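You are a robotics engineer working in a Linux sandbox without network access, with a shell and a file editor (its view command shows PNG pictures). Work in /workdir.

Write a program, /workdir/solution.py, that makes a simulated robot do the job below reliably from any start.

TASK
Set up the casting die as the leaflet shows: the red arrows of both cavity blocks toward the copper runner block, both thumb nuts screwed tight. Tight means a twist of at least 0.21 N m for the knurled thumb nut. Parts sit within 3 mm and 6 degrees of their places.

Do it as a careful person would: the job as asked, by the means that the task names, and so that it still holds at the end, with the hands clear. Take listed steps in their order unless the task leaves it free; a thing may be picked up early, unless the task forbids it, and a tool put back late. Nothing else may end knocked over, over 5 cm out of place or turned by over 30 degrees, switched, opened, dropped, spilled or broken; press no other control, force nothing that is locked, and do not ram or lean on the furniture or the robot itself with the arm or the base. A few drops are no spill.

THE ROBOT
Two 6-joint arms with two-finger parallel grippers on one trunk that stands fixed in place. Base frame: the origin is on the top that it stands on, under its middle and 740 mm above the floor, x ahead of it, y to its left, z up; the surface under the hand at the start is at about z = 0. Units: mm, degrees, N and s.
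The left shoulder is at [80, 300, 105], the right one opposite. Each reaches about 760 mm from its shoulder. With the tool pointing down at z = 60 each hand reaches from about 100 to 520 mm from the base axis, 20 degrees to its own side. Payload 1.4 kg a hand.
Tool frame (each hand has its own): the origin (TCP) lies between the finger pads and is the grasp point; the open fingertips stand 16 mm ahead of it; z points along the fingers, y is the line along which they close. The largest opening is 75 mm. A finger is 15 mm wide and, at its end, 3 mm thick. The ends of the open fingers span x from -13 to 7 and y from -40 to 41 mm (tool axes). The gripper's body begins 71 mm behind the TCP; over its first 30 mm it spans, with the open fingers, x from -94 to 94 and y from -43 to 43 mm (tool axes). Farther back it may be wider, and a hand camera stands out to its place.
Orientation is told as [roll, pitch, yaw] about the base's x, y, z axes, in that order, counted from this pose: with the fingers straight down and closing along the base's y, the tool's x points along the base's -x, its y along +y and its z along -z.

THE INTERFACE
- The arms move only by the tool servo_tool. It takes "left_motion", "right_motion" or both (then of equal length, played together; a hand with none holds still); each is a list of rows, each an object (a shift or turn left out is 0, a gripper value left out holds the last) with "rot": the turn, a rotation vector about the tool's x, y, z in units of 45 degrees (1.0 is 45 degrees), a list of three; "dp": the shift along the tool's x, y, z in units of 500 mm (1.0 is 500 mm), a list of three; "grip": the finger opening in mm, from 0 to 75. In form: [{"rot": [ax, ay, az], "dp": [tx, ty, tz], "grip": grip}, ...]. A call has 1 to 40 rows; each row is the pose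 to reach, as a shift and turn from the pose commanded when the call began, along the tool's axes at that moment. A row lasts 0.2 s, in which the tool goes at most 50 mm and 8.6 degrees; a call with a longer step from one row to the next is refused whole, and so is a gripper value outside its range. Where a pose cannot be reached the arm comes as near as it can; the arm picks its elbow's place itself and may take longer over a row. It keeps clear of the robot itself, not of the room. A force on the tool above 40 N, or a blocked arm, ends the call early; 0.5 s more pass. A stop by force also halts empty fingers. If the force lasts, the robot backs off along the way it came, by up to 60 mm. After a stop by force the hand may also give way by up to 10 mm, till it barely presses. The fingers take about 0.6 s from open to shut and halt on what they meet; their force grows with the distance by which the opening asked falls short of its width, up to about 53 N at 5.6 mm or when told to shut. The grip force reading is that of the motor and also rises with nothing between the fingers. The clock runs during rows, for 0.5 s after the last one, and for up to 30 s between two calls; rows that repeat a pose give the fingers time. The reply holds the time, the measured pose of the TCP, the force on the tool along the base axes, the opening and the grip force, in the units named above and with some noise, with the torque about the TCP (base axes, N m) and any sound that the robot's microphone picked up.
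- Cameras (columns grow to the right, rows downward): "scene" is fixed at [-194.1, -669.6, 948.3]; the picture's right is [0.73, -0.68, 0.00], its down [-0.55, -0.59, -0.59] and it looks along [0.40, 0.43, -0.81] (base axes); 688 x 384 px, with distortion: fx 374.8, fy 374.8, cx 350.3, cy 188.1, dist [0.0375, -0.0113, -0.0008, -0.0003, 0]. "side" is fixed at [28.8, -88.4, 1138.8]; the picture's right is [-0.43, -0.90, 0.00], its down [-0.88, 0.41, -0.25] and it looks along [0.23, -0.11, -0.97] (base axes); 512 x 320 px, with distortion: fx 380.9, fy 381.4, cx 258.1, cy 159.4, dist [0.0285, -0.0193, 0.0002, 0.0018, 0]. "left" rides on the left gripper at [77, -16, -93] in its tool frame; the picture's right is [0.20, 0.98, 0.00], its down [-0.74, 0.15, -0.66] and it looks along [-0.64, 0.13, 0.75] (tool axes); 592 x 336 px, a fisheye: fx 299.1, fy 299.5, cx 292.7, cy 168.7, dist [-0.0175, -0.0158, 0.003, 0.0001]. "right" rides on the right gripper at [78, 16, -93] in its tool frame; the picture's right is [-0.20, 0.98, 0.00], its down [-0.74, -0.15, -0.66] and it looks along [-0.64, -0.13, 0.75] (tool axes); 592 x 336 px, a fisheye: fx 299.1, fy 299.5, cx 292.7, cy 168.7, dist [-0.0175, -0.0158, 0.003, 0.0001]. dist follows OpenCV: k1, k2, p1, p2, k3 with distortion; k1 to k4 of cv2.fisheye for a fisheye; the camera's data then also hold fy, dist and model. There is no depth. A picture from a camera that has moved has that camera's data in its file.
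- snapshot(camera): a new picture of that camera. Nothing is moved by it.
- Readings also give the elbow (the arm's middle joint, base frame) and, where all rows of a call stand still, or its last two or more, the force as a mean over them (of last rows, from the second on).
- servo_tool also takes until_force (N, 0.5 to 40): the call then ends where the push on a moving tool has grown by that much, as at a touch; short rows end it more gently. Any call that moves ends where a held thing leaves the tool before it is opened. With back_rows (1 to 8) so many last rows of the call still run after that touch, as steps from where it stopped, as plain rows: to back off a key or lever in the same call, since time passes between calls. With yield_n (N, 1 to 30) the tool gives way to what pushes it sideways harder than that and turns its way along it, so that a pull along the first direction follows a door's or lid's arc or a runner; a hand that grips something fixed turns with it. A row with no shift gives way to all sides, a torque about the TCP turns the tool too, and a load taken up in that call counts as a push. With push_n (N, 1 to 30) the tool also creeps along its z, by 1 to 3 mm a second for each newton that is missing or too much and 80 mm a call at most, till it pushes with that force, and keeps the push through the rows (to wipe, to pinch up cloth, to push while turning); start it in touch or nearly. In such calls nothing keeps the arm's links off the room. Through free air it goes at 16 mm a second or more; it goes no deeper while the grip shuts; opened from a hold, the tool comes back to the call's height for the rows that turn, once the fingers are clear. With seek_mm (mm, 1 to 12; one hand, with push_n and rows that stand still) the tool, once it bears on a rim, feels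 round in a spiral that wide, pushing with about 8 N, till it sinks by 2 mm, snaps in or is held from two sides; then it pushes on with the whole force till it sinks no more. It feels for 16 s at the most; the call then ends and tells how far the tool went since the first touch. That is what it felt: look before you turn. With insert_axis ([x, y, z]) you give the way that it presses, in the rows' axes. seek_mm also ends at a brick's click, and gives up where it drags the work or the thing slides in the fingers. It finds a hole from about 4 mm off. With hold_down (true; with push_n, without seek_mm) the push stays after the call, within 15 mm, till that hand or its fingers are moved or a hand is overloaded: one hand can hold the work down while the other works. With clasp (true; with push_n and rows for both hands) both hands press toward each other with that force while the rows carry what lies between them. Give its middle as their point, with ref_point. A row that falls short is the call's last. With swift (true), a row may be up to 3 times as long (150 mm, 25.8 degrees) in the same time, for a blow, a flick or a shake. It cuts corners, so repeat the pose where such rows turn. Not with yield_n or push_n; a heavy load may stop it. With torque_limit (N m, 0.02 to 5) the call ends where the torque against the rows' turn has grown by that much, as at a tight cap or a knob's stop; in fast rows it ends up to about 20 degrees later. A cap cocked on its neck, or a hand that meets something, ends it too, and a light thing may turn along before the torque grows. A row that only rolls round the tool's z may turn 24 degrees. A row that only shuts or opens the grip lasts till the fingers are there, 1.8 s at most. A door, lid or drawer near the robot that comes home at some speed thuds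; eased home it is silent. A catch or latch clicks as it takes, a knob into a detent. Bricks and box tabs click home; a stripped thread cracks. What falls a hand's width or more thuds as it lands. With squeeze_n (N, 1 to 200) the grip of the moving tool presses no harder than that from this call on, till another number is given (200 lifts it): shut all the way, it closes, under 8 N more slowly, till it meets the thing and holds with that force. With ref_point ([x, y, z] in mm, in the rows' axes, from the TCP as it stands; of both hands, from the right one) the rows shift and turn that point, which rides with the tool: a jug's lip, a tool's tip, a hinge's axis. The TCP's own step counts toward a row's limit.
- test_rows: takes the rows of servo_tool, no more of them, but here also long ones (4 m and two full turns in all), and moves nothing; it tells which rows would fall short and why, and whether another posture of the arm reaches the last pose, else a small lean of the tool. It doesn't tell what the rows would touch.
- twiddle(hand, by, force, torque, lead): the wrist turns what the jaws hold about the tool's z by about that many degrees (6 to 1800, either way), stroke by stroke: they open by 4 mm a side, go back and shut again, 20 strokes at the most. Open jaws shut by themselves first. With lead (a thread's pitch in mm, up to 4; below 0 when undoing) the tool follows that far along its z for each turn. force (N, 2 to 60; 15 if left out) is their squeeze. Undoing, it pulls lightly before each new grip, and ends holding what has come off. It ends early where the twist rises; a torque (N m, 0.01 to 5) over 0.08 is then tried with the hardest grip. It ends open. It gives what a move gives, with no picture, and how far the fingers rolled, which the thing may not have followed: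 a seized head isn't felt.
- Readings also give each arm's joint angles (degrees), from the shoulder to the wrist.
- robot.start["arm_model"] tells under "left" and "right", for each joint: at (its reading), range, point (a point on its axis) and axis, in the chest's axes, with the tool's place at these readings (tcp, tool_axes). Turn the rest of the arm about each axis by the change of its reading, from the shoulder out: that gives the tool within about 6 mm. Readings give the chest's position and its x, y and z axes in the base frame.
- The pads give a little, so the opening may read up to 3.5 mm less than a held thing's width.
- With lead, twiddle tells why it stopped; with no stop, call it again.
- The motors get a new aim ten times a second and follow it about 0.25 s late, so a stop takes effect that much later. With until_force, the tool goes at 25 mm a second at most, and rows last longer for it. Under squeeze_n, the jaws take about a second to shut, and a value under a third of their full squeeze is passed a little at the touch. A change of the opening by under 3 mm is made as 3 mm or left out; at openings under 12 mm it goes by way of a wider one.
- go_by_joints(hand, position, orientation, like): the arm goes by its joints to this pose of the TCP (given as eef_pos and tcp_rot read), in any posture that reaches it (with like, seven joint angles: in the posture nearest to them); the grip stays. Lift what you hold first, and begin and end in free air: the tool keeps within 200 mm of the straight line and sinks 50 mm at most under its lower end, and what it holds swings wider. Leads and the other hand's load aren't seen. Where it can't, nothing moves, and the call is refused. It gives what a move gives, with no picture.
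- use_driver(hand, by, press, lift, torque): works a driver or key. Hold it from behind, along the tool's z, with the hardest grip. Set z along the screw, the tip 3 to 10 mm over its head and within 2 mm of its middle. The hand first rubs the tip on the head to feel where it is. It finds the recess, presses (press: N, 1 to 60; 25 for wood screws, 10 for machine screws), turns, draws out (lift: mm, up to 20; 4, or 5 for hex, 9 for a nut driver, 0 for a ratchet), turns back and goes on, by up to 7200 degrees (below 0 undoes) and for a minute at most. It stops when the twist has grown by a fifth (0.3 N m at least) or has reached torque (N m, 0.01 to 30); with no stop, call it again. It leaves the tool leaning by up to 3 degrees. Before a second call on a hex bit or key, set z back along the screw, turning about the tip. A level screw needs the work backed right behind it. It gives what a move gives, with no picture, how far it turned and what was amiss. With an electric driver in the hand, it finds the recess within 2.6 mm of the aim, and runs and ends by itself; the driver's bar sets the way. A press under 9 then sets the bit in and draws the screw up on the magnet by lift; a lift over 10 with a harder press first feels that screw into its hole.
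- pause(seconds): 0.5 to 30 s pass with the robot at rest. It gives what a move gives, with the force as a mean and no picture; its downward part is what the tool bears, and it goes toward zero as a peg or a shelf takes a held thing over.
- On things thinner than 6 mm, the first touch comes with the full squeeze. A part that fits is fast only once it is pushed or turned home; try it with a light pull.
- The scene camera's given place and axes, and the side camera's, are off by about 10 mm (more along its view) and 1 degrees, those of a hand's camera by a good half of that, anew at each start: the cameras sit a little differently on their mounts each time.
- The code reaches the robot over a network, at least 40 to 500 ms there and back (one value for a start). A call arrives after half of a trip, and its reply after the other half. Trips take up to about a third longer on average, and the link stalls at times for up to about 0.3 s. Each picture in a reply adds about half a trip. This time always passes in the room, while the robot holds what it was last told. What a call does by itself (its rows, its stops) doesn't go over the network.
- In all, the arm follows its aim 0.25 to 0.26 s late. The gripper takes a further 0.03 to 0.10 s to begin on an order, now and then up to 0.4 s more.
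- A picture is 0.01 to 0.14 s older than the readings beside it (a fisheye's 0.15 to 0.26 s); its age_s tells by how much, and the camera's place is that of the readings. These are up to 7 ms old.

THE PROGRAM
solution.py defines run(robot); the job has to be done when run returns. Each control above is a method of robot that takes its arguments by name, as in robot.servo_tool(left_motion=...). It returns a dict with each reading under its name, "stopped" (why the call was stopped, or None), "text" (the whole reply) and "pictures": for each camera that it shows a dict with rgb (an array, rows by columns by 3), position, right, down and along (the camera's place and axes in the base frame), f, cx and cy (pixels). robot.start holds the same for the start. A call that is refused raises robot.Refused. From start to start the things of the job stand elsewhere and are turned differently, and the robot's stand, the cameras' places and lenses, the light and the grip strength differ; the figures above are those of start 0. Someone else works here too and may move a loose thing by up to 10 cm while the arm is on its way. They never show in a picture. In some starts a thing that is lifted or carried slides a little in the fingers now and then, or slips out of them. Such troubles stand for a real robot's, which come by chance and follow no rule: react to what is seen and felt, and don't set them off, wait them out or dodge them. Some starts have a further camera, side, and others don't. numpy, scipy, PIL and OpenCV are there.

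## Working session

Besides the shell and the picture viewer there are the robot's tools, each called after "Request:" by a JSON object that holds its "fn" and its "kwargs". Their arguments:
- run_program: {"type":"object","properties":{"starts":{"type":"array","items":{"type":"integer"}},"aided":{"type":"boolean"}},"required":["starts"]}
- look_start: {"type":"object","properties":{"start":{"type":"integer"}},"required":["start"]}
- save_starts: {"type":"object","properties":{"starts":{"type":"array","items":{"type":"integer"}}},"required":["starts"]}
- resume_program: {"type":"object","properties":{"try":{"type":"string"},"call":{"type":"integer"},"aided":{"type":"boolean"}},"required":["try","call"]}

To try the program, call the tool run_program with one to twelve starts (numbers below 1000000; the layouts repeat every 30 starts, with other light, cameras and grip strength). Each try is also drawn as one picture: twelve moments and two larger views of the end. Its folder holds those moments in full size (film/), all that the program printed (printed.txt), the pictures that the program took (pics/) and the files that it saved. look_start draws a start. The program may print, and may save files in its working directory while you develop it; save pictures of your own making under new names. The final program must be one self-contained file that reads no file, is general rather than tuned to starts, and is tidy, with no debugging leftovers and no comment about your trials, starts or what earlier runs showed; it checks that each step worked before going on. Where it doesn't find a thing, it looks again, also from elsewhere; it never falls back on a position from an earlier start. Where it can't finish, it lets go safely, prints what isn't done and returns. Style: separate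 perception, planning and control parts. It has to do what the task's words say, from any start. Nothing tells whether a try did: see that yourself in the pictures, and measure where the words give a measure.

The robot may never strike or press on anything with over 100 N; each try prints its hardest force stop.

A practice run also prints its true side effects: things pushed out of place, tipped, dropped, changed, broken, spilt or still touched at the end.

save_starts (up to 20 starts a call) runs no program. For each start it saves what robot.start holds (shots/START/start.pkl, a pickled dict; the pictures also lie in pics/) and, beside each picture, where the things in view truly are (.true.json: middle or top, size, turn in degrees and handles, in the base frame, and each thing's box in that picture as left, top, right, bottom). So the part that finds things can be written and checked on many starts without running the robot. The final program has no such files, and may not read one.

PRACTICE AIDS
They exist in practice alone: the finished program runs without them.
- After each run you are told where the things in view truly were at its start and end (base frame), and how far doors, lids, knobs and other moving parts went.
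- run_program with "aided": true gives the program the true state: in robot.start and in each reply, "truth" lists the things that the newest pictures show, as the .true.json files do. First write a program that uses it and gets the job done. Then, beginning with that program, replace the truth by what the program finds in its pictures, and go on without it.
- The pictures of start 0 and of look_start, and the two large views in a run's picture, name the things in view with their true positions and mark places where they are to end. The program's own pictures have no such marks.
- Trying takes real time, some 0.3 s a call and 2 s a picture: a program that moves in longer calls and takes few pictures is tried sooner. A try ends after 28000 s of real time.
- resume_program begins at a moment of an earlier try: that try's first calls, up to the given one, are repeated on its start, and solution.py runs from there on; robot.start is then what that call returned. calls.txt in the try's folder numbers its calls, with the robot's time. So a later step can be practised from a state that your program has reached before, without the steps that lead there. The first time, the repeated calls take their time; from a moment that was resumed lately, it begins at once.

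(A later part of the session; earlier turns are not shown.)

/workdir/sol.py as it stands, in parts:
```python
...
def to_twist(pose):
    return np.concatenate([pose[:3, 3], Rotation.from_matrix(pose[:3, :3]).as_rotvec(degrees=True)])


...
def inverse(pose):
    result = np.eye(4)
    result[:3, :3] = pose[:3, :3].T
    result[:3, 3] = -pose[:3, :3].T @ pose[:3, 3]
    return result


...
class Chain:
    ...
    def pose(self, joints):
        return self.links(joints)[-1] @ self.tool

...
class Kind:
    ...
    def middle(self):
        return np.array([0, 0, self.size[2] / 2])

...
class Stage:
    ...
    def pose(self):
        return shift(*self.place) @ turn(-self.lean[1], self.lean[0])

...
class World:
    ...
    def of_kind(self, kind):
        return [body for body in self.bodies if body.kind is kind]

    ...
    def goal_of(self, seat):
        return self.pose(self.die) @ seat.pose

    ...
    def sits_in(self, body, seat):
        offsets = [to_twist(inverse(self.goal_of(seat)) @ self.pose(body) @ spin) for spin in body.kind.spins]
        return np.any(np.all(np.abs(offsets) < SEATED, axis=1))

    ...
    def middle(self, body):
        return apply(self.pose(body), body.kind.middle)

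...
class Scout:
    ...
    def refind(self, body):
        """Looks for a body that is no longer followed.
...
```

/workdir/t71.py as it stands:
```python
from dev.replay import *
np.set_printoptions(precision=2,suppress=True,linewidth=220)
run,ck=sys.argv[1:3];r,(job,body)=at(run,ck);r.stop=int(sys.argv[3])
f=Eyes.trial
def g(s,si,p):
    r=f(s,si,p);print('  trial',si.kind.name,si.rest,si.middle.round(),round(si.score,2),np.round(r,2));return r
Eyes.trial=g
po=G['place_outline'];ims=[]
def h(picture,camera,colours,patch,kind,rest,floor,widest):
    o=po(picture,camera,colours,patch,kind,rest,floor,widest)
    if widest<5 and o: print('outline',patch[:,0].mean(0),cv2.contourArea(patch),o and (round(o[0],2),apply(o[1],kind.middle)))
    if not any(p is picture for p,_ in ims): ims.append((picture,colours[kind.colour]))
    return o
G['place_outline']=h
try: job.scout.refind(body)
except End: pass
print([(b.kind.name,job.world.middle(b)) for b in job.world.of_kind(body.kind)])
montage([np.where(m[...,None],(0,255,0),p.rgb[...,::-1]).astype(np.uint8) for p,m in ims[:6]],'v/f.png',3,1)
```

```bash
cd /workdir && cat src/34_world.py src/70_job.py src/68_scout.py
```

```text
# ======================================================================================
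# Perception: the filter
# ======================================================================================

SIDES = ("left", "right")
FRICTION_LAG = np.array([0.35, 0.95, 1.0, 0.6, 0.65, 0.6])

# What keeps an arm's true pose from its readings: (mean, standard deviation) of six numbers each.
ARM_ERRORS = {
    "offset": (0, [1.7, 0.7, 0.7, 2.8, 2, 2.8]),
    "base": ([0, 0, -1, 0, -0.9, 0], [2, 2, 3, 0.4, 0.5, 0.7]),
    "mount": (0, [3.5, 3.5, 8, 0.4, 0.4, 0.4]),
    "backlash": ([-0.13, -0.02, 0, -0.03, -0.16, -0.25], [0.04, 0.02, 0.02, 0.04, 0.05, 0.08]),
    "sag": ([0, 0.8, 0.5, 4, 4, 4], [0.01, 0.5, 0.5, 2, 2, 2]),
    "play": (0, [0.06, 0.03, 0.03, 0.07, 0.09, 0.13]),
}
MODEL_DOUBT = np.diag(np.square([0.15, 0.15, 0.2, 0.2, 0.2, 0.1]))
ON_BENCH = np.array([10, 10, 0.1, 0.1, 0.1, 6])
ASLANT = np.array([10, 10, 6, 10, 10, 6])
CAUGHT = np.array([3, 3, 3, 6, 6, 3])
SLID = np.array([4.0, 0.4, 4.0, 1.5, 10.0, 1.5])
IN_STAND = np.array([0.7, 0.7, 0.3, 1.2, 1.2, 0.1])
IN_SEAT = np.array([0.5, 0.5, 0.25, 0.3, 0.3, 0.5])
SEATED = np.array([2, 2, 1.5, 3, 3, 8])    # how far off its seat a part may be seen


def opposite(side):
    return SIDES[side == "left"]


def doubt_about(kind, pose, deviation, axes=None):
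    """The covariance of a pose that may shift along and turn about given axes through the thing's middle."""
    frame = np.eye(4) if axes is None else axes.copy()
    frame[:3, 3] = apply(pose, kind.middle)
    spread = adjoint(inverse(pose) @ frame) * deviation
    return spread @ spread.T


class Body:
    """A thing whose pose is followed. It rests on the bench (no parent), on a body or in a hand (a side)."""

    def __init__(self, kind, slot):
        self.kind, self.slot = kind, slot
        self.parent, self.origin = None, np.eye(4)
        self.fitted = False
        self.arrow_votes = 0
        self.fallen = False      # whether it may lie in any way, once it is lost
        self.trust = 1.0         # grows when it was missed in vain; then less support will do


class World:
    """A Kalman filter over the errors of both arms and the poses of all bodies."""

    def __init__(self, chains, mounts):
        self.chains, self.mounts = chains, mounts
        self.mean, self.covariance = np.zeros(0), np.zeros((0, 0))
        self.errors = {side: {name: self.allot(*prior) for name, prior in ARM_ERRORS.items()} for side in SIDES}
        self.trunk = trunk_shape([chain.foot for chain in chains.values()])
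        self.postures = {}
        self.bodies, self.steps = [], leaflet()
        self.fingers = {side: Body(None, self.allot(0, 0.3)) for side in SIDES}
        for side, fingers in self.fingers.items():
            fingers.parent = side

    def allot(self, mean, deviation):
        slot = slice(len(self.mean), len(self.mean) + 6)
        self.mean, self.covariance = np.pad(self.mean, (0, 6)), np.pad(self.covariance, (0, 6))
        self.reset(slot, mean, np.diag(np.ones(6) * np.square(deviation)))
        return slot

    def reset(self, slot, mean, covariance):
        self.mean[slot] = mean
        self.covariance[slot] = self.covariance[:, slot] = 0
        self.covariance[slot, slot] = covariance

    def add(self, kind, pose, parent=None, deviation=ON_BENCH):
        body = Body(kind, self.allot(0, 1))
        self.bodies.append(body)
        self.put(body, pose, parent, deviation)
        return body

    def put(self, body, pose, parent=None, deviation=ON_BENCH, axes=None):
        """Starts a body afresh at a pose in the base frame; `deviation` is along the base's axes or `axes`."""
        body.parent, body.origin = parent, inverse(self.frame(parent)[0]) @ pose
        self.reset(body.slot, 0, doubt_about(body.kind, pose, deviation, axes))

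    @contextlib.contextmanager
    def supposing(self):
        """What is learnt in here is forgotten afterwards."""
        kept = self.mean.copy(), self.covariance.copy(), dict(self.postures), list(self.bodies)
        yield
        self.mean, self.covariance, self.postures, self.bodies = kept

    def shake(self, body, deviation):
        """Allows that a body has moved a little."""
        self.covariance[body.slot, body.slot] += doubt_about(body.kind, self.pose(body), deviation)

    def flip(self, body):
        """Turns a body's frame half round about its z."""
        change = np.eye(len(self.mean))
        change[body.slot, body.slot] = adjoint(turn(z=180))
        body.origin = body.origin @ turn(z=180)
        self.mean, self.covariance = change @ self.mean, change @ self.covariance @ change.T

    def of_kind(self, kind):
        return [body for body in self.bodies if body.kind is kind]

    def missing(self, kinds):
        return [kind for kind in kinds if len(self.of_kind(kind)) < kind.count]

    @property
    def die(self):
        return next(iter(self.of_kind(BOLSTER)), None)

    @property
    def free_seats(self):
        """The seats that are to be filled next."""
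        steps = ([seat for seat in seats if not seat.body] for seats in self.steps if self.die)
        return next(filter(None, steps), [])

    def goal_of(self, seat):
        return self.pose(self.die) @ seat.pose

    def fit(self, body, seat, height=0.0):
        """From now on the body counts as a piece of the die."""
        self.put(body, self.goal_of(seat) @ shift(z=height), self.die, IN_SEAT)
        seat.body, body.fitted = body, True

    def sits_in(self, body, seat):
        offsets = [to_twist(inverse(self.goal_of(seat)) @ self.pose(body) @ spin) for spin in body.kind.spins]
        return np.any(np.all(np.abs(offsets) < SEATED, axis=1))

    def lose(self, body):
        """Stops following a body; its origin keeps where it was last."""
        self.put(body, self.pose(body))
        self.bodies.remove(body)

    def set_posture(self, side, joints, lag):
        """Tells where an arm is now. The play in its joints is partly kept over a short move."""
        if side in self.postures:
            kept = np.exp(-np.abs(joints - self.postures[side][0]) / 1.5)
            slot, scale = self.errors[side]["play"], np.ones(len(self.mean))
            scale[slot] = kept
            self.mean *= scale
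            self.covariance *= np.outer(scale, scale)
            self.covariance[slot, slot] += np.diag((1 - kept ** 2) * np.square(ARM_ERRORS["play"][1]))
        self.postures[side] = (np.array(joints), np.clip(lag / FRICTION_LAG, -1, 1))

    def true_forward(self, side, joints, lag=0.0):
        """The tool's true pose at these readings, and the twists of the joints."""
        return self.tool_at(side, joints, lag)[:2]

    def solve(self, side, target, seed=None, margin=3.0):
        """The readings at which the tool truly is at `target`, or None."""
        chain = self.chains[side]
        if seed is None:
            seed = chain.solve(target, margin=-12) if chain.radius(target[:3, 3]) < 720 else None
        return None if seed is None else chain.solve(target, seed, lambda joints: self.true_forward(side, joints), margin)

    def tool_at(self, side, joints, lag):
        chain, errors = self.chains[side], {name: self.mean[slot] for name, slot in self.errors[side].items()}
        pose, twists = chain.forward(joints)
        x, y, _ = apply(pose, (-30, 0, -90))
        levers = -(twists[2] / RAD + twists[3] * y - twists[4] * x) / 1000
        pose, twists = chain.forward(joints + errors["offset"] + errors["backlash"] * lag + errors["sag"] * levers
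                                     + errors["play"])
        base = shift(*chain.foot) @ from_twist(errors["base"]) @ shift(*-chain.foot)
        return base @ pose, adjoint(base) @ twists, levers

    def frame(self, owner):
        """The pose of the bench, a hand or a body, and its twists for a change of each number in the filter."""
        slopes = np.zeros((6, len(self.mean)))
        if owner is None:
            return np.eye(4), slopes
        if owner in SIDES:
            (joints, lag), slots = self.postures[owner], self.errors[owner]
            pose, twists, levers = self.tool_at(owner, joints, lag)
            slopes[:, slots["offset"]] = slopes[:, slots["play"]] = twists
            slopes[:, slots["backlash"]], slopes[:, slots["sag"]] = twists * lag, twists * levers
            slopes[:, slots["base"]] = adjoint(shift(*self.chains[owner].foot))
            return pose, slopes
        pose, slopes = self.frame(owner.parent)
        return self.chained(pose @ owner.origin, slopes, owner.slot)

    def chained(self, pose, slopes, slot):
        moved = pose @ from_twist(self.mean[slot])
        pivot = pose.copy()
        pivot[:3, 3] = moved[:3, 3]
        slopes[:, slot] = adjoint(pivot)
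        return moved, slopes

    def pose(self, owner):
        return self.frame(owner)[0]

    def middle(self, body):
        return apply(self.pose(body), body.kind.middle)

    def camera(self, side):
        pose, slopes = self.frame(side)
        return self.chained(pose @ self.mounts[side], slopes, self.errors[side]["mount"])

    def view(self, side, body):
        """A body's pose in a camera's frame, and its slopes in the body's own frame."""
        (camera, camera_slopes), (pose, slopes) = self.camera(side), self.frame(body)
        return inverse(camera) @ pose, adjoint(inverse(pose)) @ (slopes - camera_slopes)

    def leeway(self, side, body):
        """What may put a body well off where a camera expects it: it slid in the hand, or the joints played."""
        more = np.zeros_like(self.covariance)
        if body.parent == side and body.kind:
            more[body.slot, body.slot] = doubt_about(body.kind, self.pose(body), SLID, self.pose(side))
        else:
            slot = self.errors[side]["play"]
            more[slot, slot] = np.diag(np.square(ARM_ERRORS["play"][1])) * 49
        return more

    def expect(self, side, body, leeway=0.0):
        """A body's pose in a camera's frame and its covariance, with a share of the leeway."""
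        view, slopes = self.view(side, body)
        return view, slopes @ (self.covariance + leeway ** 2 * self.leeway(side, body)) @ slopes.T

    def expect_at(self, side, kind, pose, deviation):
        """Like `expect`, for a thing that is not followed yet."""
        camera, slopes = self.camera(side)
        slopes = adjoint(inverse(pose)) @ slopes
        return inverse(camera) @ pose, slopes @ self.covariance @ slopes.T + doubt_about(kind, pose, deviation)

    def make_room_for(self, side, body, match):
        """Allows as much of the leeway as a match needs; False if even all of it can't explain the match."""
        for share in (0, 0.3, 0.6, 1):
            view, covariance = self.expect(side, body, share)
            urge = match.pull + match.information @ to_twist(inverse(view) @ match.view)
            spread = match.information + match.information @ (covariance + MODEL_DOUBT) @ match.information
            if urge @ np.linalg.solve(spread + 1e-3 * np.eye(6), urge) < (16 if share < 1 else 30):
                self.covariance += share ** 2 * self.leeway(side, body)
                return True
        return False

    def absorb(self, side, body, match):
        """Takes a match in, as an iterated Kalman step, unless it is too surprising."""
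        if not self.make_room_for(side, body, match):
            return False
        before = self.mean.copy()
        for _ in range(3):
            view, slopes = self.view(side, body)
            shared = self.covariance @ slopes.T
            gain = shared @ np.linalg.inv(np.eye(6) + match.information @ slopes @ shared)
            misfit = to_twist(inverse(match.view) @ view) + slopes @ (before - self.mean)
            self.mean = before + gain @ (match.pull - match.information @ misfit)
        self.covariance -= gain @ match.information @ shared.T
        self.covariance = (self.covariance + self.covariance.T) / 2
        return True

    def loosen(self, factor):
        """Forgets some of what was learnt, so that new pictures count for more."""
        self.covariance *= factor
# ======================================================================================
# The job
# ======================================================================================

MOST_TROUBLES = 7


class Job:
    def __init__(self, robot):
        arms = {side: Arm(robot, side) for side in SIDES}
        first = robot.start["pictures"]
        mounts = {side: inverse(arm.reading) @ camera_pose(first[side]) for side, arm in arms.items()}
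        self.world = World({side: arm.chain for side, arm in arms.items()}, mounts)
        eyes, bench = Eyes(self.world), Bench()
        self.hands = {side: Hand(arm, self.world, eyes, bench) for side, arm in arms.items()}
        self.scout = Scout(self.hands, self.world, eyes, bench)
        self.planner = Planner(self.world, bench, self.scout.parked, self.scout.hampering)
        self.nuts = {}
        for side, arm in arms.items():
            eyes.find_fingers(Picture(first[side], side, (arm.joints, np.zeros(6)), arm.gap))

    def do(self):
        self.scout.survey()
        self.work()

    def work(self):
        for seats in self.world.steps:
            self.persist(self.fill, seats)
        first, second = self.world.steps[-1]
        for seat, action in ((second, Screwing.snug), (first, Screwing.snug), (first, Screwing.tighten),
                             (second, Screwing.tighten), (first, Screwing.tighten)):
            self.persist(self.screw, seat, action)

    def persist(self, action, *arguments):
        """Does a step; after a trouble it puts things in order and goes on."""
        trouble, patience = None, MOST_TROUBLES
        while patience > 0:
            try:
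                if trouble:
                    self.recover(trouble)
                return action(*arguments)
            except Stuck:
                raise
            except Trouble as caught:
                print(f"Trouble: {caught}")
                trouble, patience = caught, patience - caught.gravity
        raise trouble

    def recover(self, trouble):
        if trouble.lost in self.world.bodies:
            self.world.lose(trouble.lost)
        if self.world.die:
            self.world.shake(self.world.die, 5 * JOSTLED)
        self.free_hands()
        if trouble.lost:
            self.scout.refind(trouble.lost)

    def free_hands(self):
        """Draws the hands up out of the work and sets down what they hold."""
        for hand in self.hands.values():
            hand.back_off()
        for side, hand in self.hands.items():
            if hand.load:
                self.put_down(self.planner.set_down(hand.load, side))

    def put_down(self, move):
        if not self.scout.hand(move.side).put_down(move):
            move.body.fallen = True
            self.world.lose(move.body)
            self.scout.refind(move.body)

    def loose(self, kind):
        """The bodies of a kind that are not fitted yet; they are looked for if there are none."""
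        if all(body.fitted for body in self.world.of_kind(kind)):
            self.scout.search([kind])
        bodies = [body for body in self.world.of_kind(kind) if not body.fitted]
        if not bodies:
            raise Stuck(f"no {kind.name} is found")
        return bodies

    def fill(self, seats):
        """Fills the seats of one step of the leaflet."""
        self.loose(BOLSTER)
        for _ in range(12):
            free = [seat for seat in seats if not seat.body]
            if not free:
                return
            self.leave_nuts()
            bodies = self.loose(free[0].kind)
            dropped_in = [pair for pair in itertools.product(bodies, free) if self.world.sits_in(*pair)]
            if dropped_in and free[0].kind is not NUT:
                self.world.fit(*dropped_in[0])
            else:
                self.try_move(self.planner.next_move(bodies, free), seats)
        raise Trouble(f"the {seats[0].kind.name} doesn't get to its place")

    def try_move(self, move, seats):
        """Carries a move out; if that fails, the planner learns to avoid its postures."""
        try:
            self.carry_out(move, seats)
        except Barred:
            self.planner.note(move.side, move.postures[move.body.parent == move.side], np.inf)
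            raise
        except Trouble as trouble:
            for joints in move.postures if not trouble.lost else ():
                self.planner.note(move.side, joints, 2.0)
            raise

    def carry_out(self, move, seats):
        hand = self.scout.hand(move.side)
        hand.take(move)
        for seat in seats:
            if seat.body is move.body:
                seat.body, move.body.fitted = None, False
        if not move.seat:
            return self.put_down(move)
        fitting = Fitting(hand, move)
        fitting.insert()
        if move.body.kind is NUT:
            fitting.let_go()
            self.nuts[move.seat] = Screwing(hand, move.seat)
            self.persist(self.screw, move.seat, Screwing.run_down)
        elif not fitting.leave():
            self.confirm(move.seat)

    def confirm(self, seat):
        """Looks at a seat from other sides; a part that isn't seen there counts as lost."""
        body = seat.body
        pictures = self.scout.look_round(self.world.pose(body)[:3, 3])
        self.scout.follow(pictures)
        verdicts = [picture.shown[body] for picture in pictures if body in picture.shown]
        if verdicts and not any(verdicts):
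            seat.body, body.fallen = None, True
            raise Trouble(f"the {body.kind.name} isn't in its seat", body)

    def screw(self, seat, action):
        screwing = self.nuts[seat]
        if not screwing.at_nut:
            self.leave_nuts()
            self.scout.hand(screwing.hand.side)
            screwing.reach()
        action(screwing)

    def leave_nuts(self):
        for screwing in self.nuts.values():
            screwing.leave()

    def undone(self):
        left = [f"{seat.kind.name} not in place" for seats in self.world.steps for seat in seats if not seat.body]
        tight = sum(screwing.twist >= TIGHT for screwing in self.nuts.values())
        return left + ["thumb nut not tight"] * (NUT.count - tight)

    def withdraw(self):
        self.free_hands()
        for side in SIDES:
            self.scout.park(side)


def run(robot):
    job = Job(robot)
    for action in (job.do, job.withdraw):
        try:
            action()
        except Trouble as trouble:
            print(f"Stopped: {trouble}")
    print("Not done: " + ", ".join(job.undone()) if job.undone() else "The die is set up.")
# ======================================================================================
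# Control: looking round
# ======================================================================================

# Poses to look from, the inner ones first: bearing (outward), radius, height, roll (outward), pitch.
VIEWS = [(-10, 220, 150, 0, 0), (-30, 330, 190, 0, -15), (-30, 200, 145, -60, 0), (-70, 200, 145, -40, 0),
         (0, 200, 145, -110, 0), (0, 200, 145, -60, 0), (0, 200, 145, 110, 0), (15, 200, 145, 60, 0),
         (35, 330, 190, 0, -15), (60, 290, 145, -110, 0), (90, 290, 145, -110, 0), (60, 330, 190, 0, -15),
         (75, 200, 145, 60, 0)]
MORE_VIEWS = [(bearing, radius, 135, roll, pitch) for bearing in (-55, -20, 15, 50, 85)
              for radius, roll, pitch in ((240, 30, 0), (420, -20, -20))]
PARKINGS = [(bearing, 170, 150, 0, 0) for bearing in (45, 30, 15, 0)]


class Scout:
    """Moves the hands' cameras about to find things, and keeps the idle arm out of the way."""

    def __init__(self, hands, world, eyes, bench):
        self.hands, self.world, self.eyes, self.bench = hands, world, eyes, bench
        self.parked = {side: self.posture(side, PARKINGS[-1]) for side in SIDES}

    def posture(self, side, view):
        bearing, radius, height, roll, pitch = view
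        chain, outward = self.world.chains[side], 1 if side == "left" else -1
        return chain.solve(chain.polar(bearing * outward, radius, height, roll * outward, pitch))

    def park(self, side):
        if np.abs(self.hands[side].arm.goal - self.parked[side]).max() > 1:
            self.hands[side].fly(self.parked[side])

    def hand(self, side):
        """A hand to work with, once the other one is parked."""
        self.park(opposite(side))
        return self.hands[side]

    def hampering(self, side, joints, gap):
        """What the robot's guard costs at a posture with the fingers this far open and the other arm parked."""
        arm = self.hands[side].arm
        cost = arm.known_hampering(joints, gap)
        if cost is None:
            self.hand(side).open_to(gap)
            cost = arm.hampering(joints)
        return cost

    def survey(self):
        """Looks over the whole bench. Close looks at the die then tell each arm's errors, so that small things can be placed."""
        pictures = self.sweep()
        self.eyes.take_landmarks(pictures, LANDMARKS)
        self.chart(pictures)
        places = [self.world.pose(body)[:3, 3] for kind in LANDMARKS for body in self.world.of_kind(kind)]
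        close = [picture for side in SIDES for place in places[:1] for picture in self.look_round(place, side)]
        self.eyes.take_landmarks(close, LANDMARKS)
        for side in SIDES:
            self.eyes.calibrate(side, close + pictures)
        self.world.loosen(4)
        self.read(close + pictures)
        self.chart(close + pictures)
        self.search(LANDMARKS + LOOSE + (PILLAR,))

    def sweep(self):
        """Pictures from all round with both hands, keeping to where the bench has been seen to reach."""
        pictures = []
        for side, hand in self.hands.items():
            hand.arm.jump(self.parked[side])
            hand.sync()
        for side, hand in self.hands.items():
            for view in VIEWS:
                joints = self.posture(side, view)
                if Space(self.world, self.bench, side).room_along([hand.arm.goal, joints, joints], OPEN, None, 15) > 15:
                    hand.check(hand.arm.travel([joints]))
                    pictures.append(hand.picture())
                    self.bench.take(pictures[-1], self.eyes)
            self.park(side)
        return pictures

    def chart(self, pictures):
        """Maps the bench afresh and chooses where the arms wait."""
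        self.bench.forget()
        for picture in pictures:
            self.eyes.enter(picture)
            self.bench.take(picture, self.eyes)
        self.bench.find_clutter(self.world)
        self.sync()
        for side in SIDES:
            space = Space(self.world, self.bench, side)
            self.parked[side] = max((self.posture(side, view) for view in PARKINGS), key=lambda joints: space.room(joints, OPEN)[0])

    def sync(self):
        for hand in self.hands.values():
            hand.sync()

    def follow(self, pictures, bodies=None):
        for picture in pictures:
            self.eyes.enter(picture)
            picture.shown = self.eyes.follow(picture, self.world.bodies if bodies is None else bodies)
        self.sync()

    def read(self, pictures, strays=(), near=None, fallen=False):
        """Finds in these pictures what is missing, and returns it. The kinds `strays` may lie in any way."""
        world, eyes = self.world, self.eyes
        self.follow(pictures)
        known = list(world.bodies)
        eyes.take_landmarks(pictures, world.missing(LANDMARKS))
        eyes.take_pillars(pictures)
        for kind in world.missing(strays) if fallen else []:
            eyes.take_stray(pictures, kind, near)
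        eyes.take_loose(pictures, world.missing(LOOSE))
        for kind in world.missing(strays) if not fallen else []:
            eyes.take_stray(pictures, kind, near)
        found = [body for body in world.bodies if body not in known]
        self.follow(pictures, found)
        return found

    def visit(self, side, postures):
        """The pictures from those of these postures that can be reached."""
        pictures, hand = [], self.hand(side)
        for joints in postures:
            if joints is not None and min(Space(self.world, self.bench, side).room(joints, OPEN)) > 15:
                corners = not self.hampering(side, joints, OPEN) and hand.way_to(joints, OPEN)
                if corners:
                    hand.fly(joints, OPEN, corners)
                    pictures.append(hand.picture())
        return pictures

    def look_round(self, point, side=None):
        """Pictures of a place from three sides."""
        side = side or min(SIDES, key=lambda side: abs(self.world.chains[side].radius(point) - 280))
        chain, postures = self.world.chains[side], []
        space = Space(self.world, self.bench, side, parked=self.parked)
        for roll in (-75, 0, 75):
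            options = (chain.solve(chain.polar(chain.bearing(point), max(chain.radius(point) - back, 190), height, roll * share, pitch))
                       for back, height, share, pitch in itertools.product((0, 70, 150), (115, 150), (1, 0.4), (0, -20)))
            postures.append(next((joints for joints in options if joints is not None and min(space.room(joints, OPEN)) > 15), None))
        return self.visit(side, postures)

    def search(self, kinds, near=None, fallen=False):
        """Looks for the missing things of these kinds: round a place, at the plate, and then all over the bench."""
        world = self.world
        places = [] if near is None else [near]
        places += [world.middle(plate) for plate in world.of_kind(PLATE) if not plate.fitted]
        for place in places:
            if world.missing(kinds):
                self.read(self.look_round(place), kinds, place, fallen)
        sides = sorted(SIDES, key=lambda side: world.chains[side].radius(places[0]) if places else 0)
        for views, side in itertools.product((MORE_VIEWS, VIEWS), sides):
            if world.missing(kinds):
                for body in self.read(self.visit(side, [self.posture(side, view) for view in views]), kinds, None, fallen):
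                    self.look_closer(body, fallen)

    def look_closer(self, body, fallen):
        """Finds a loose body afresh from near by, where it shows better how it lies."""
        place = self.world.middle(body)
        pictures = self.look_round(place) if body.kind in LOOSE or toppled(self.world.pose(body)) else []
        if len(pictures) > 1:
            self.world.lose(body)
            self.read(pictures, [body.kind], place, fallen)

    def refind(self, body):
        """Looks for a body that is no longer followed.

        If it turns up just where it was, it is hard to see. If that goes on, what is there may be something else.
        """
        place, known = apply(body.origin, body.kind.middle), list(self.world.bodies)
        if body.trust > 1.3:
            with self.eyes.doubting(place):
                self.search([body.kind], place, body.fallen)
        self.search([body.kind], place, body.fallen)
        for found in self.world.of_kind(body.kind):
            if found not in known:
                unmoved = length(self.world.middle(found) - place) < 6
                found.fallen, found.trust = body.fallen or unmoved, min(body.trust * 1.25, 1.6) if unmoved else 1.0
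```

```bash
cd /workdir && export OMP_NUM_THREADS=1 && (timeout 500 python3 t71.py 047_start131 r812 819 2>&1 | tail -20)
```

```text
outline [307.78  53.23] 18982.5 (0.58, array([252.66, -52.1 ,  41.82]))
outline [307.78  53.23] 18982.5 (0.55, array([248.77, -15.32,  60.72]))
outline [307.78  53.23] 18982.5 (0.46, array([221.07,  -5.98,  70.37]))
outline [303.55  81.74] 21572.5 (0.57, array([256.95, -11.75,  41.82]))
outline [303.55  81.74] 21572.5 (0.55, array([249.95, -63.58,  60.72]))
outline [303.55  81.74] 21572.5 (0.5, array([234.5 , -70.04,  70.37]))
outline [314.19 301.82] 548.0 (0.53, array([ 54.36, 235.01,   6.  ]))
outline [289.18  83.1 ] 18506.0 (0.52, array([265.07, -13.33,  41.82]))
outline [289.18  83.1 ] 18506.0 (0.44, array([255.38, -61.3 ,  60.72]))
outline [289.18  83.1 ] 18506.0 (0.46, array([265.83, -72.04,  70.37]))
  trial cover block (0, 0) [257. -12.  42.] 0.25 [35.61  0.36]
  trial cover block (0, 90) [249. -15.  61.] 0.23 [11.45  0.33]
  trial cover block (90, 0) [221.  -6.  70.] 0.18 [-47.8    0.17]
  trial cover block (0, 0) [253. -52.  42.] 0.18 [-51.86   0.21]
  trial cover block (90, 0) [266. -72.  70.] 0.13 [-49.12   0.18]
  trial cover block (0, 0) [270. -15.  42.] 0.65 [182.08   0.7 ]
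  trial cover block (0, 0) [270. -15.  54.] 0.58 [176.45   0.65]
  trial cover block (0, 0) [271.  84.  42.] 0.23 [42.13  0.7 ]
  trial cover block (0, 0) [271.  84.  54.] 0.2 [33.25  0.49]
[('cover block', array([119.01,  25.72,   6.02])), ('cover block', array([269.45, -14.84,  41.09]))]
```

```bash
cd /workdir && export OMP_NUM_THREADS=1 && cat > t83.py <<'E'
from dev.replay import *
np.set_printoptions(precision=2,suppress=True,linewidth=220)
r,(job,body)=at('047_start131','r812');r.stop=819
try: job.scout.refind(body)
except End: pass
W=job.world
for b in W.of_kind(body.kind):
    for s in W.free_seats: print(W.middle(b),W.sits_in(b,s),[to_twist(inverse(W.goal_of(s))@W.pose(b)@sp) for sp in b.kind.spins])
E
python3 t83.py; ls runs/047_start121* | grep ck_ | grep -v look | tr '\n' ' '; tail -20 runs/047_start121*/trace.txt
```

```text
[119.01  25.72   6.02] False [array([  60.15, -151.42,  -36.12,    0.28,    0.04,  -97.5 ]), array([  60.15, -151.42,  -36.12,    0.04,   -0.27,   82.5 ]), array([  60.11, -151.46,  -24.12, -135.3 , -118.66,   -0.39]), array([  60.11, -151.46,  -24.12, -118.52,  135.14,    0.05])]
[119.01  25.72   6.02] False [array([ 38.85, 151.42, -36.12,  -0.04,   0.27,  82.5 ]), array([ 38.85, 151.42, -36.12,  -0.28,  -0.04, -97.5 ]), array([  38.89,  151.46,  -24.12,  118.52, -135.14,    0.05]), array([ 38.89, 151.46, -24.12, 135.3 , 118.66,  -0.39])]
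[269.45 -14.84  41.09] False [array([ 98.19,  -0.33,  -1.07,   0.87,  -0.52, 179.64]), array([98.19, -0.33, -1.07,  0.33,  0.56, -0.36]), array([  98.31,   -0.4 ,   10.93, -179.66,    0.56,    0.87]), array([  98.31,   -0.4 ,   10.93,   -0.56, -179.44,   -0.52])]
[269.45 -14.84  41.09] True [array([ 0.81,  0.33, -1.07, -0.33, -0.56, -0.36]), array([  0.81,   0.33,  -1.07,  -0.87,   0.52, 179.64]), array([  0.69,   0.4 ,  10.93,   0.56, 179.44,  -0.52]), array([  0.69,   0.4 ,  10.93, 179.66,  -0.56,   0.87])]
ck_1040.pkl ck_1092.pkl ck_1135.pkl ck_122.pkl ck_328.pkl ck_382.pkl ck_526.pkl ck_627.pkl ck_662.pkl ck_798.pkl ck_82.pkl ck_887.pkl ck_985.pkl ck_r1129.pkl ck_r621.pkl ck_t1128.pkl ck_t620.pkl   1068 look 1 / 1 0.84/0.59 -  [3.4 -0.9 61.4 0.2 -0.3 -0.7] gap 51.9 w 5.0
  1073 look 1 / 1 0.86/0.59 -  [2.5 -1.5 45.9 -8.4 -0.6 -0.1] gap 51.9 w 5.3
  1076 look 2 / 2 0.87/0.59 0.43/0.10  [1.5 0.0 48.6 -8.7 -0.3 0.1] gap 51.9 w 5.5
  1079 look 2 / 3 0.86/0.59 0.39/0.12  [-0.0 -0.5 53.5 -9.1 0.2 0.2] gap 51.9 w 5.5
    1081 stage [0.5 -0.4 38.0 -9.0 -0.0 0.0] [1.3 -2.2 -4.2]
    1082 stage [0.9 -3.3 39.4 -9.4 -0.0 0.2] [-0.6 0.1 -4.0]
    1083 stage [2.0 -2.4 35.1 -0.8 0.2 0.1] [-3.5 6.7 -5.7]
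    1085 stage [1.4 -0.4 17.0 0.0 -0.2 -0.1] [-0.1 0.4 -4.0]
    1087 stage [1.1 -0.9 -0.0 -0.0 -0.4 0.1] [1.5 -3.1 -0.2]
  1088 look 2 / 2 0.66/0.50 0.78/0.15  [0.9 0.5 -0.3 0.1 -0.4 -0.1] gap 51.9 w 5.5
  attempt True [0.0 9.0]
  1092 look 2 / 2 0.82/0.57  [0.3 -0.6 -0.1 0.0 0.1 -0.1] gap 61.9 w 0.0
1117 TAKE sprue bush right pitch 0 tilt 0  cost 8.0 5.6 seat [373.5 -142.2 -0.1]
  1119 look 4 / 4 0.57/1.00   gap 47.8 w 0.0
  1121 look 4 / 4 0.66/1.00   gap 47.8 w 0.0
  1123 look 4 / 4 0.66/1.00   gap 47.8 w 0.0
  1125 look 4 / 4 0.65/1.00   gap 47.8 w 0.0
  1128 STOPPED stopped in row 5 (right hand): the held thing left the tool; the commanded pose is now the measured one
1128 TROUBLE the sprue bush slipped out of the hand
  1135 READ 3 True [('sprue bush', '[359.1 -183.1 13.7]', 90)]
```

```bash
cd /workdir && cat src/52_planner.py
```

```text
# ======================================================================================
# Planning: grasps
# ======================================================================================

PITCHES = (0, -10, 10, -20, 20, -30, 30, -37, 37, -42)
MOST_SLANT = 38.0
FINGERTIP_ENDS = np.array([-4.4, 6.7])    # along the tool's x


def toppled(pose):
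    return 20 < tilt_of(pose)


def next_rests(kind, pose):
    """The rests that one turn brings a toppled body to, on its way to stand."""
    return kind.sides if tilt_of(pose) > 135 else [STANDING]


def grasp_of(kind, closing, pitch, lean=0.0):
    """The tool's pose in a standing body's frame. A pitched hand holds it higher, by as much as the fingertips dip."""
    dip = heading(abs(pitch)) @ (kind.bite, FINGERTIP_ENDS[1]) - kind.bite
    return (shift(z=kind.grip_height + max(dip - 0.5, 0)) @ turn(z=closing) @ turn(x=lean) @ tool_attitude(0, pitch)
            @ shift(z=kind.bite - FINGERTIP))


def turning_grasp(kind, closing, pitch):
    """A grasp in which a body can be turned over: the fingertips keep off every side that it may lie on."""
    attitude = tool_attitude(closing, pitch)
    point = np.array([0, 0, kind.grip_height]) if kind.round else kind.middle
    across, ahead = attitude[:3, 0], attitude[:3, 2]
    to_sides = np.array(kind.size) / 2 - np.sign(ahead) * (point - kind.middle) - 2

    def bite(aside):
        ends = np.outer(aside + FINGERTIP_ENDS, across * np.sign(ahead)).max(axis=0)
        return min(kind.bite, *((to_sides - ends)[abs(ahead) > 0.1] / abs(ahead[abs(ahead) > 0.1])))

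    aside = max((-1.15, -3.3, 1.0), key=bite)
    return shift(*point) @ attitude @ shift(aside, 0, bite(aside) - FINGERTIP)


def closings_of(kind):
    return np.arange(0, kind.period, 90) if not kind.round and kind.size[0] < OPEN - 5 else kind.closings


# The grasps to choose from, each with a cost of its own and the least that its slant will add to that.

@lru_cache
def fitting_grasps(kind):
    return [(grasp_of(kind, closing, pitch), 0.0, abs(pitch) / 12)
            for pitch, closing in itertools.product(PITCHES[:1 if kind is NUT else None], kind.closings)]


@lru_cache
def plain_grasps(kind):
    return [(grasp_of(kind, closing, pitch), 3.0 * (closing not in kind.closings), abs(pitch) / 12)
            for pitch, closing in itertools.product(PITCHES, closings_of(kind))]


@lru_cache
def awkward_grasps(kind):
    """Grasps that are steeply pitched or not square to the body, for one that can't be reached otherwise."""
    askew = [(0, 0), (0, 12), (0, -12)] + [(twist, lean) for twist in (15, -15) for lean in (0, 12, -12) if not kind.round]
    grasps = [(grasp_of(kind, closing + twist, pitch, lean), (abs(twist) + abs(lean)) / 6, abs(pitch) / 12)
              for (twist, lean), pitch, closing in itertools.product(askew, PITCHES + (42, -46, 46), closings_of(kind))]
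    return [each for each in grasps if width_across(kind, each[0]) < OPEN - 5]


@lru_cache
def turning_grasps(kind):
    pitches = [pitch for pitch in np.arange(-180, 180, 7.5) if abs(pitch) <= 90 or not kind.reversible]
    return [(turning_grasp(kind, closing, pitch), 3.0 * (closing not in kind.closings), 0.0)
            for pitch, closing in itertools.product(sorted(pitches, key=abs), closings_of(kind))]


def pinches(kind, pose):
    """Grasps deep down and across a body in any way. They only serve to take it out of a corner."""
    upright = abs(pose[2, 2]) > 0.7
    yaws = [0] if upright and kind.round else np.arange(0, 360, 22.5)
    grasps = []
    for pitch, yaw in itertools.product((0, -15, 15, -30, 30, -42), yaws):
        level = inverse(pose) @ turn(z=yaw + yaw_of(pose if upright else pose @ turn(y=90)))
        corners = apply(inverse(level), kind.shape.corners)
        low, high = corners.min(axis=0), corners.max(axis=0)
        cos, sin = heading(abs(pitch))
        bite = ((high[2] - low[2]) / 2 - 3 - np.ptp(FINGERTIP_ENDS) / 2 * sin) / cos
        grasp = (level @ shift(*(low + high) / 2) @ tool_attitude(0, pitch)
                 @ shift(-FINGERTIP_ENDS.mean(), 0, bite - FINGERTIP))
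        if bite > 1.5 and high[1] - low[1] < OPEN - 5:
            grasps.append((grasp, abs((yaw + 45) % 90 - 45) / 3, abs(pitch) / 12))
    return grasps


def skew_of(kind, grasp):
    """By how much the line along which the fingers close is not square to the body's sides."""
    line = np.abs(grasp[:2, 1])
    return np.arccos(min(length(line) if kind.round else line.max(), 1)) / RAD


def width_across(kind, grasp):
    skew = skew_of(kind, grasp)
    if skew > 20:
        return np.ptp(kind.shape.corners @ grasp[:3, 1])
    cos, sin = heading(skew)
    return (kind.size[np.abs(grasp[:2, 1]).argmax()] + np.ptp(FINGERTIP_ENDS) * sin) / cos


def depth_of(kind, pose, grasp):
    """How far the fingertips reach below a body's top."""
    tips = apply(pose @ grasp, [(x, 0, FINGERTIP) for x in FINGERTIP_ENDS])
    return apply(pose, kind.shape.corners)[:, 2].max() - tips[:, 2].min()


def lift_for(kind, pose, grasp):
    return max(42.0 if kind is PILLAR else 32.0, depth_of(kind, pose, grasp) + 14)


def tipped(kind, pose, grasp):
    """The pose in which a body is let go of: short of its rest, if that spares the hand a steep slant."""
    tool = pose @ grasp
    slant = np.arctan2(tool[2, 0], -tool[2, 2]) / RAD
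    spared = np.clip(slant - np.clip(slant, -MOST_SLANT, MOST_SLANT), -kind.tipping, kind.tipping)
    return kind.on_floor(tool @ turn(y=-spared) @ inverse(grasp)) if spared else pose


# ======================================================================================
# Planning: moves
# ======================================================================================


@dataclass
class Move:
    """A body's way to a goal in one grip."""
    body: Body
    side: str
    grasp: np.ndarray            # the tool's pose in the body's frame
    goal: np.ndarray
    spin: np.ndarray             # the turn at the goal that makes no difference to the body's looks
    opening: float
    seat: Seat
    cost: float = 0.0
    strain: float = 0.0          # the part of the cost that falls at the goal
    postures: tuple = ()         # the arm's, at both ends

    @property
    def width(self):
        return width_across(self.body.kind, self.grasp)

    @property
    def askew(self):
        return skew_of(self.body.kind, self.grasp) > 3

    def holds_at(self, gap):
        """Whether fingers that have closed to this gap hold the body; one that is taken askew may turn in them."""
        least, most = (min(self.body.kind.size), self.width + 2) if self.askew else (self.width, self.width)
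        return least - 4.5 < gap < most + 2


def cheapest(moves):
    return min(filter(None, moves), key=lambda move: move.cost, default=None)


class Planner:
    """Chooses the arm and the grasp for each part, and free places where a part can change hands.

    `hampering(side, joints, gap)` tells what the robot's guard against meeting itself costs at a posture.
    """

    def __init__(self, world, bench, parked, hampering):
        self.world, self.bench, self.parked, self.hampering = world, bench, parked, hampering
        self.notes = {side: [] for side in SIDES}
        self.known = {}

    def note(self, side, joints, cost):
        """Keeps in mind that there was a trouble at a posture."""
        self.notes[side].append((joints, cost))

    def toll(self, side, joints, gap):
        """What the guard and earlier troubles add to a posture's cost."""
        noted = sum(cost for other, cost in self.notes[side] if np.abs(other - joints).max() < 3.5)
        return noted if noted == np.inf else noted + self.hampering(side, joints, gap)

    def recall(self, key, work):
        """Works a thing out only once while a move is being chosen."""
            self.known[key] = work()

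    def effort(self, space, tools, gap):
        """What it costs to bring the hand through these poses, and the postures at both ends; inf if it can't."""
        postures = []
        for tool in tools:
            postures.append(self.world.solve(space.side, tool, postures[-1] if postures else None, margin=4.5))
            if postures[-1] is None:
                return np.inf, ()
        ends, cramp = (postures[0], postures[-1]), 0.0
        for joints in ends:
            room, below = space.room(joints, gap)
            if min(room, below) < 1.5:
                return np.inf, ()
            cramp = max(cramp, 12 / room + max(0, 5 - below) / 2 + max(0, 12 - space.chain.slack(joints)) ** 2 / 30)
        joints, tool = postures[0], tools[0]
        reach = space.chain.radius(tool[:3, 3]) / 200 + max(0, 74 - joints[2]) / 5 + max(0, joints[2] - 120) ** 2 / 100
        return cramp + reach + (180 - tilt_of(tool)) / 24 + abs(tool[2, 1]) * 15 + abs(joints[5]) / 200, ends

    def best_way(self, body, side, grasps, gap, pose, seat=None, leaving=False):
        """Of grasps that look alike, the cheapest for taking a body at a pose or `leaving` it there: cost, posture, grasp."""
        def tools(grasp):
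            if seat:
                return [pose @ shift(*point) @ grasp for point in [(0, 0, 0), *seat.lane[::-1]]]
            tool = (tipped(body.kind, pose, grasp) if leaving else pose) @ grasp
            return [tool, shift(z=lift_for(body.kind, pose, grasp)) @ tool]

        def choose():
            space = self.recall((body, side), lambda: Space(self.world, self.bench, side, body, self.parked))
            options = [(*self.effort(space, tools(grasp), gap), grasp) for grasp in grasps
                       if abs((pose @ grasp)[2, 1]) < 0.25 and (pose @ grasp)[2, 2] < (-0.45 if leaving else -0.66)]
            best = (np.inf, None, None)
            for cost, ends, grasp in sorted(options, key=lambda option: option[0]):
                for joints in ends:
                    cost += self.toll(side, joints, gap) if cost < best[0] else 0
                if cost < best[0]:
                    best = (cost, ends[0], grasp)
            return best

        return self.recall((body, side, grasps[0].tobytes(), gap, pose.tobytes(), seat, leaving), choose)

    def direct(self, body, pose, goal, grasps, seat=None):
        """The best move that takes a body from a pose to a goal in one of these grasps, or None."""
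        kind, best = body.kind, None
        for side in sorted(SIDES, key=lambda side: self.world.chains[side].radius(pose[:3, 3])):
            for spare, (grasp, cost, slant) in itertools.product((20, 11), grasps):
                cost, bound = cost + (spare < 20), best.cost if best else np.inf
                if cost + slant + 3 > bound:
                    continue
                width, alike = width_across(kind, grasp), kind.spins @ grasp
                opening = min(width + spare, OPEN)
                taking, start, take = self.best_way(body, side, alike, opening, pose)
                if cost + taking + 1.5 < bound:
                    strain, end, leave = self.best_way(body, side, alike, width + 10, goal, seat, leaving=True)
                    if cost + taking + strain < bound:
                        best = Move(body, side, take, goal, leave @ inverse(take), opening, seat, cost + taking + strain,
                                    strain, (start, end))
        return best

    def to_seat(self, body, pose, seat):
        """The move that takes a body from a pose straight to a seat, or None. Only a pillar need not stand for it."""
        if toppled(pose) and body.kind is not PILLAR:
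            return None
        grasps = (turning_grasps if toppled(pose) else fitting_grasps)(body.kind)
        return self.direct(body, pose, self.world.goal_of(seat), grasps, seat)

    def free_places(self, body, toward, count):
        """Places on the bare bench with room round them, those near a point first."""
        reach = length(body.kind.size) / 2
        places = self.bench.bare(reach + 15)[:, :2]
        others = np.vstack([apply(self.world.pose(other), other.kind.shape.probes)
                            for other in self.world.bodies if other is not body] + [self.world.trunk.probes])
        places = places[places[:, 0] > 60]
        room = cdist(places, others[:, :2]).min(axis=1) - reach
        places, room = places[room > 18], room[room > 18]
        chosen = []
        for index in np.argsort(np.linalg.norm(places - toward[:2], axis=1) - 4 * np.minimum(room, 45)):
            if len(chosen) < count and all(length(places[index] - other) > 45 for other in chosen):
                chosen.append(places[index])
        return chosen

    def poses_at(self, kind, rest, place):
        """The poses in which a body may be laid on a place in one of its rests."""
        ahead = self.world.chains["left" if place[1] > 0 else "right"].bearing(place)
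        yaws = np.arange(0, 360, 90) if any(rest) else [0] if kind.round else np.arange(0, kind.period, 45)
        return [kind.resting(rest, *place[:2], ahead + yaw) for yaw in yaws]

    def sites(self, body, rests, toward, count):
        return (self.poses_at(body.kind, rest, place) for rest in rests for place in self.free_places(body, toward, count))

    def via(self, body, grasps, sites, onward):
        """The best move to the first of these sites that will do; `onward` tells what is left to pay after a move."""
        for site in sites:
            moves = [self.direct(body, self.world.pose(body), goal, grasps) for goal in site]
            move = cheapest(replace(move, cost=move.cost + onward(move)) for move in moves if move)
            if move and move.cost < np.inf:
                return move
        return None

    def relay(self, body, seat, grasps, most_strain=np.inf, rest=STANDING):
        """A move to a free place from which the body can be taken to its seat, or None."""
        def onward(first):
            second = self.to_seat(body, first.goal, seat)
            return second.cost if second and second.strain < most_strain else np.inf

        toward = np.array([230.0, (self.world.pose(body)[1, 3] + 2 * self.world.goal_of(seat)[1, 3]) / 3])
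        return self.via(body, grasps, self.sites(body, [rest], toward, 14), onward)

    def beside(self, body):
        """A handy point for the arm on a body's side of the bench."""
        return np.array([280.0, np.clip(self.world.pose(body)[1, 3], -450, 450)])

    def aside(self, body, grasps, away=40, rests=(STANDING,)):
        """A move that sets a body on a free place some way from where it is, or None."""
        def onward(move):
            return 0 if move.strain < 12 and length((move.goal - self.world.pose(body))[:2, 3]) >= away else np.inf

        return self.via(body, grasps, self.sites(body, rests, self.beside(body), 8), onward)

    def turning_cost(self, move):
        """What it costs to turn a body nearer to upright on the place where a move leaves it."""
        kind, place = move.body.kind, apply(move.goal, move.body.kind.middle)
        if not toppled(move.goal):
            return 0.0
        turns = (self.direct(move.body, move.goal, goal, turning_grasps(kind))
                 for rest in next_rests(kind, move.goal) for goal in self.poses_at(kind, rest, place))
        return min((each.cost for each in turns if each), default=np.inf)

    def righting(self, body, seat):
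        """A move that turns a toppled body nearer to upright, or else lays it so that the next move can; or None."""
        kind, grasps, rests = body.kind, turning_grasps(body.kind), next_rests(body.kind, self.world.pose(body))
        if kind is PILLAR:
            return self.relay(body, seat, grasps, rest=kind.rests[0])
        return (self.aside(body, grasps, 0, rests)
                or self.via(body, grasps, self.sites(body, rests, self.world.middle(body), 1), lambda move: 0)
                or self.via(body, grasps, self.sites(body, kind.rests[1:], self.beside(body), 8), self.turning_cost))

    def set_down(self, body, side):
        """A move that sets a held body on a free place."""
        self.known = {}
        kind, tool = body.kind, self.world.pose(side)
        grasp = inverse(self.world.pose(body)) @ tool
        gap = width_across(kind, grasp) + 10
        for site in self.sites(body, dict.fromkeys([STANDING, *kind.rests]), tool[:3, 3], 25):
            ways = [(*self.best_way(body, side, kind.spins @ grasp, gap, goal, leaving=True), goal) for goal in site]
            cost, _, leave, goal = min(ways, key=lambda way: way[0])
            if cost < 14:
                return Move(body, side, grasp, goal, leave @ inverse(grasp), OPEN, None)
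        raise Trouble(f"there is no place to set the {kind.name} down")

    def neighbours(self, body, within):
        """The loose bodies near a body, the nearest first."""
        gaps = {other: cdist(*(apply(self.world.pose(each), each.kind.shape.probes) for each in (body, other))).min()
                for other in self.world.bodies if other is not body and other.kind in LOOSE and not other.fitted}
        return sorted((other for other in gaps if gaps[other] < within), key=gaps.get)

    def out_of_the_way(self, body):
        return self.aside(body, (turning_grasps if toppled(self.world.pose(body)) else plain_grasps)(body.kind))

    def out_of_a_corner(self, body):
        """A move to a free place for a body that the usual grasps don't get at, or None."""
        kind, pose = body.kind, self.world.pose(body)
        return (not toppled(pose) and self.aside(body, awkward_grasps(kind))
                or self.via(body, pinches(kind, pose), self.sites(body, kind.rests, self.beside(body), 8), self.turning_cost))

    def transfer(self, pillar, seat, direct):
        """A move of the fitted pillar to the free seat, if the loose one gets to the other seat much more easily."""
        pose, fitted = self.world.pose(pillar), [body for body in self.world.of_kind(PILLAR) if body.fitted]
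        if not fitted or (direct and direct.cost < 9):
            return None
        move = self.to_seat(fitted[0], self.world.pose(fitted[0]), seat)
        if move and direct:
            refill = self.to_seat(pillar, pose, replace(seat, x=-seat.x))
            return move if refill and refill.cost < direct.cost and move.strain < direct.strain - 2 else None
        return move

    def toward(self, body, seat, direct):
        """The next move of a body toward a seat: the direct one, unless the arm would work under needless strain."""
        kind, goal = body.kind, self.world.goal_of(seat)
        if toppled(self.world.pose(body)):
            return direct or self.righting(body, seat)
        for rider in self.neighbours(body, 25) if kind is PLATE else []:
            if apply(self.world.pose(rider), rider.kind.shape.corners)[:, 2].min() > PLATE.size[2] / 2:
                return self.out_of_the_way(rider) or self.out_of_a_corner(rider)
        if kind is PILLAR:
            return self.transfer(body, seat, direct) or direct or self.relay(body, seat, plain_grasps(kind))
        easiest = direct and self.to_seat(body, goal, seat)
        if direct and (not easiest or direct.strain < easiest.strain + 3):
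            return direct
        return self.relay(body, seat, plain_grasps(kind), direct.strain - 2 if direct else np.inf) or direct

    def next_move(self, bodies, seats):
        """The next move toward filling one of these seats with one of these bodies."""
        self.known = {}
        direct = {(body, seat): self.to_seat(body, self.world.pose(body), seat) for body, seat in itertools.product(bodies, seats)}

        def cost(pair):
            way = length((self.world.pose(pair[0]) - self.world.goal_of(pair[1]))[:3, 3])
            return direct[pair].cost if direct[pair] else 22 + way / 100

        pairs = min((list(zip(bodies, order)) for order in itertools.permutations(seats, len(bodies))),
                    key=lambda pairs: sum(map(cost, pairs)))
        moves = itertools.chain(
            (self.toward(*pair, direct[pair]) for pair in sorted(direct, key=lambda pair: (pair not in pairs, cost(pair)))),
            (self.out_of_the_way(neighbour) for body in bodies for neighbour in self.neighbours(body, 20)),
            map(self.out_of_a_corner, bodies),
            (self.out_of_the_way(neighbour) for body in bodies for neighbour in self.neighbours(body, 60)))
        move = next(filter(None, moves), None)
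        if not move:
            self.notes = {side: [] for side in SIDES}
            raise Baffled(f"no way is found to take the {bodies[0].kind.name} to its place", bodies[0])
        return move
```

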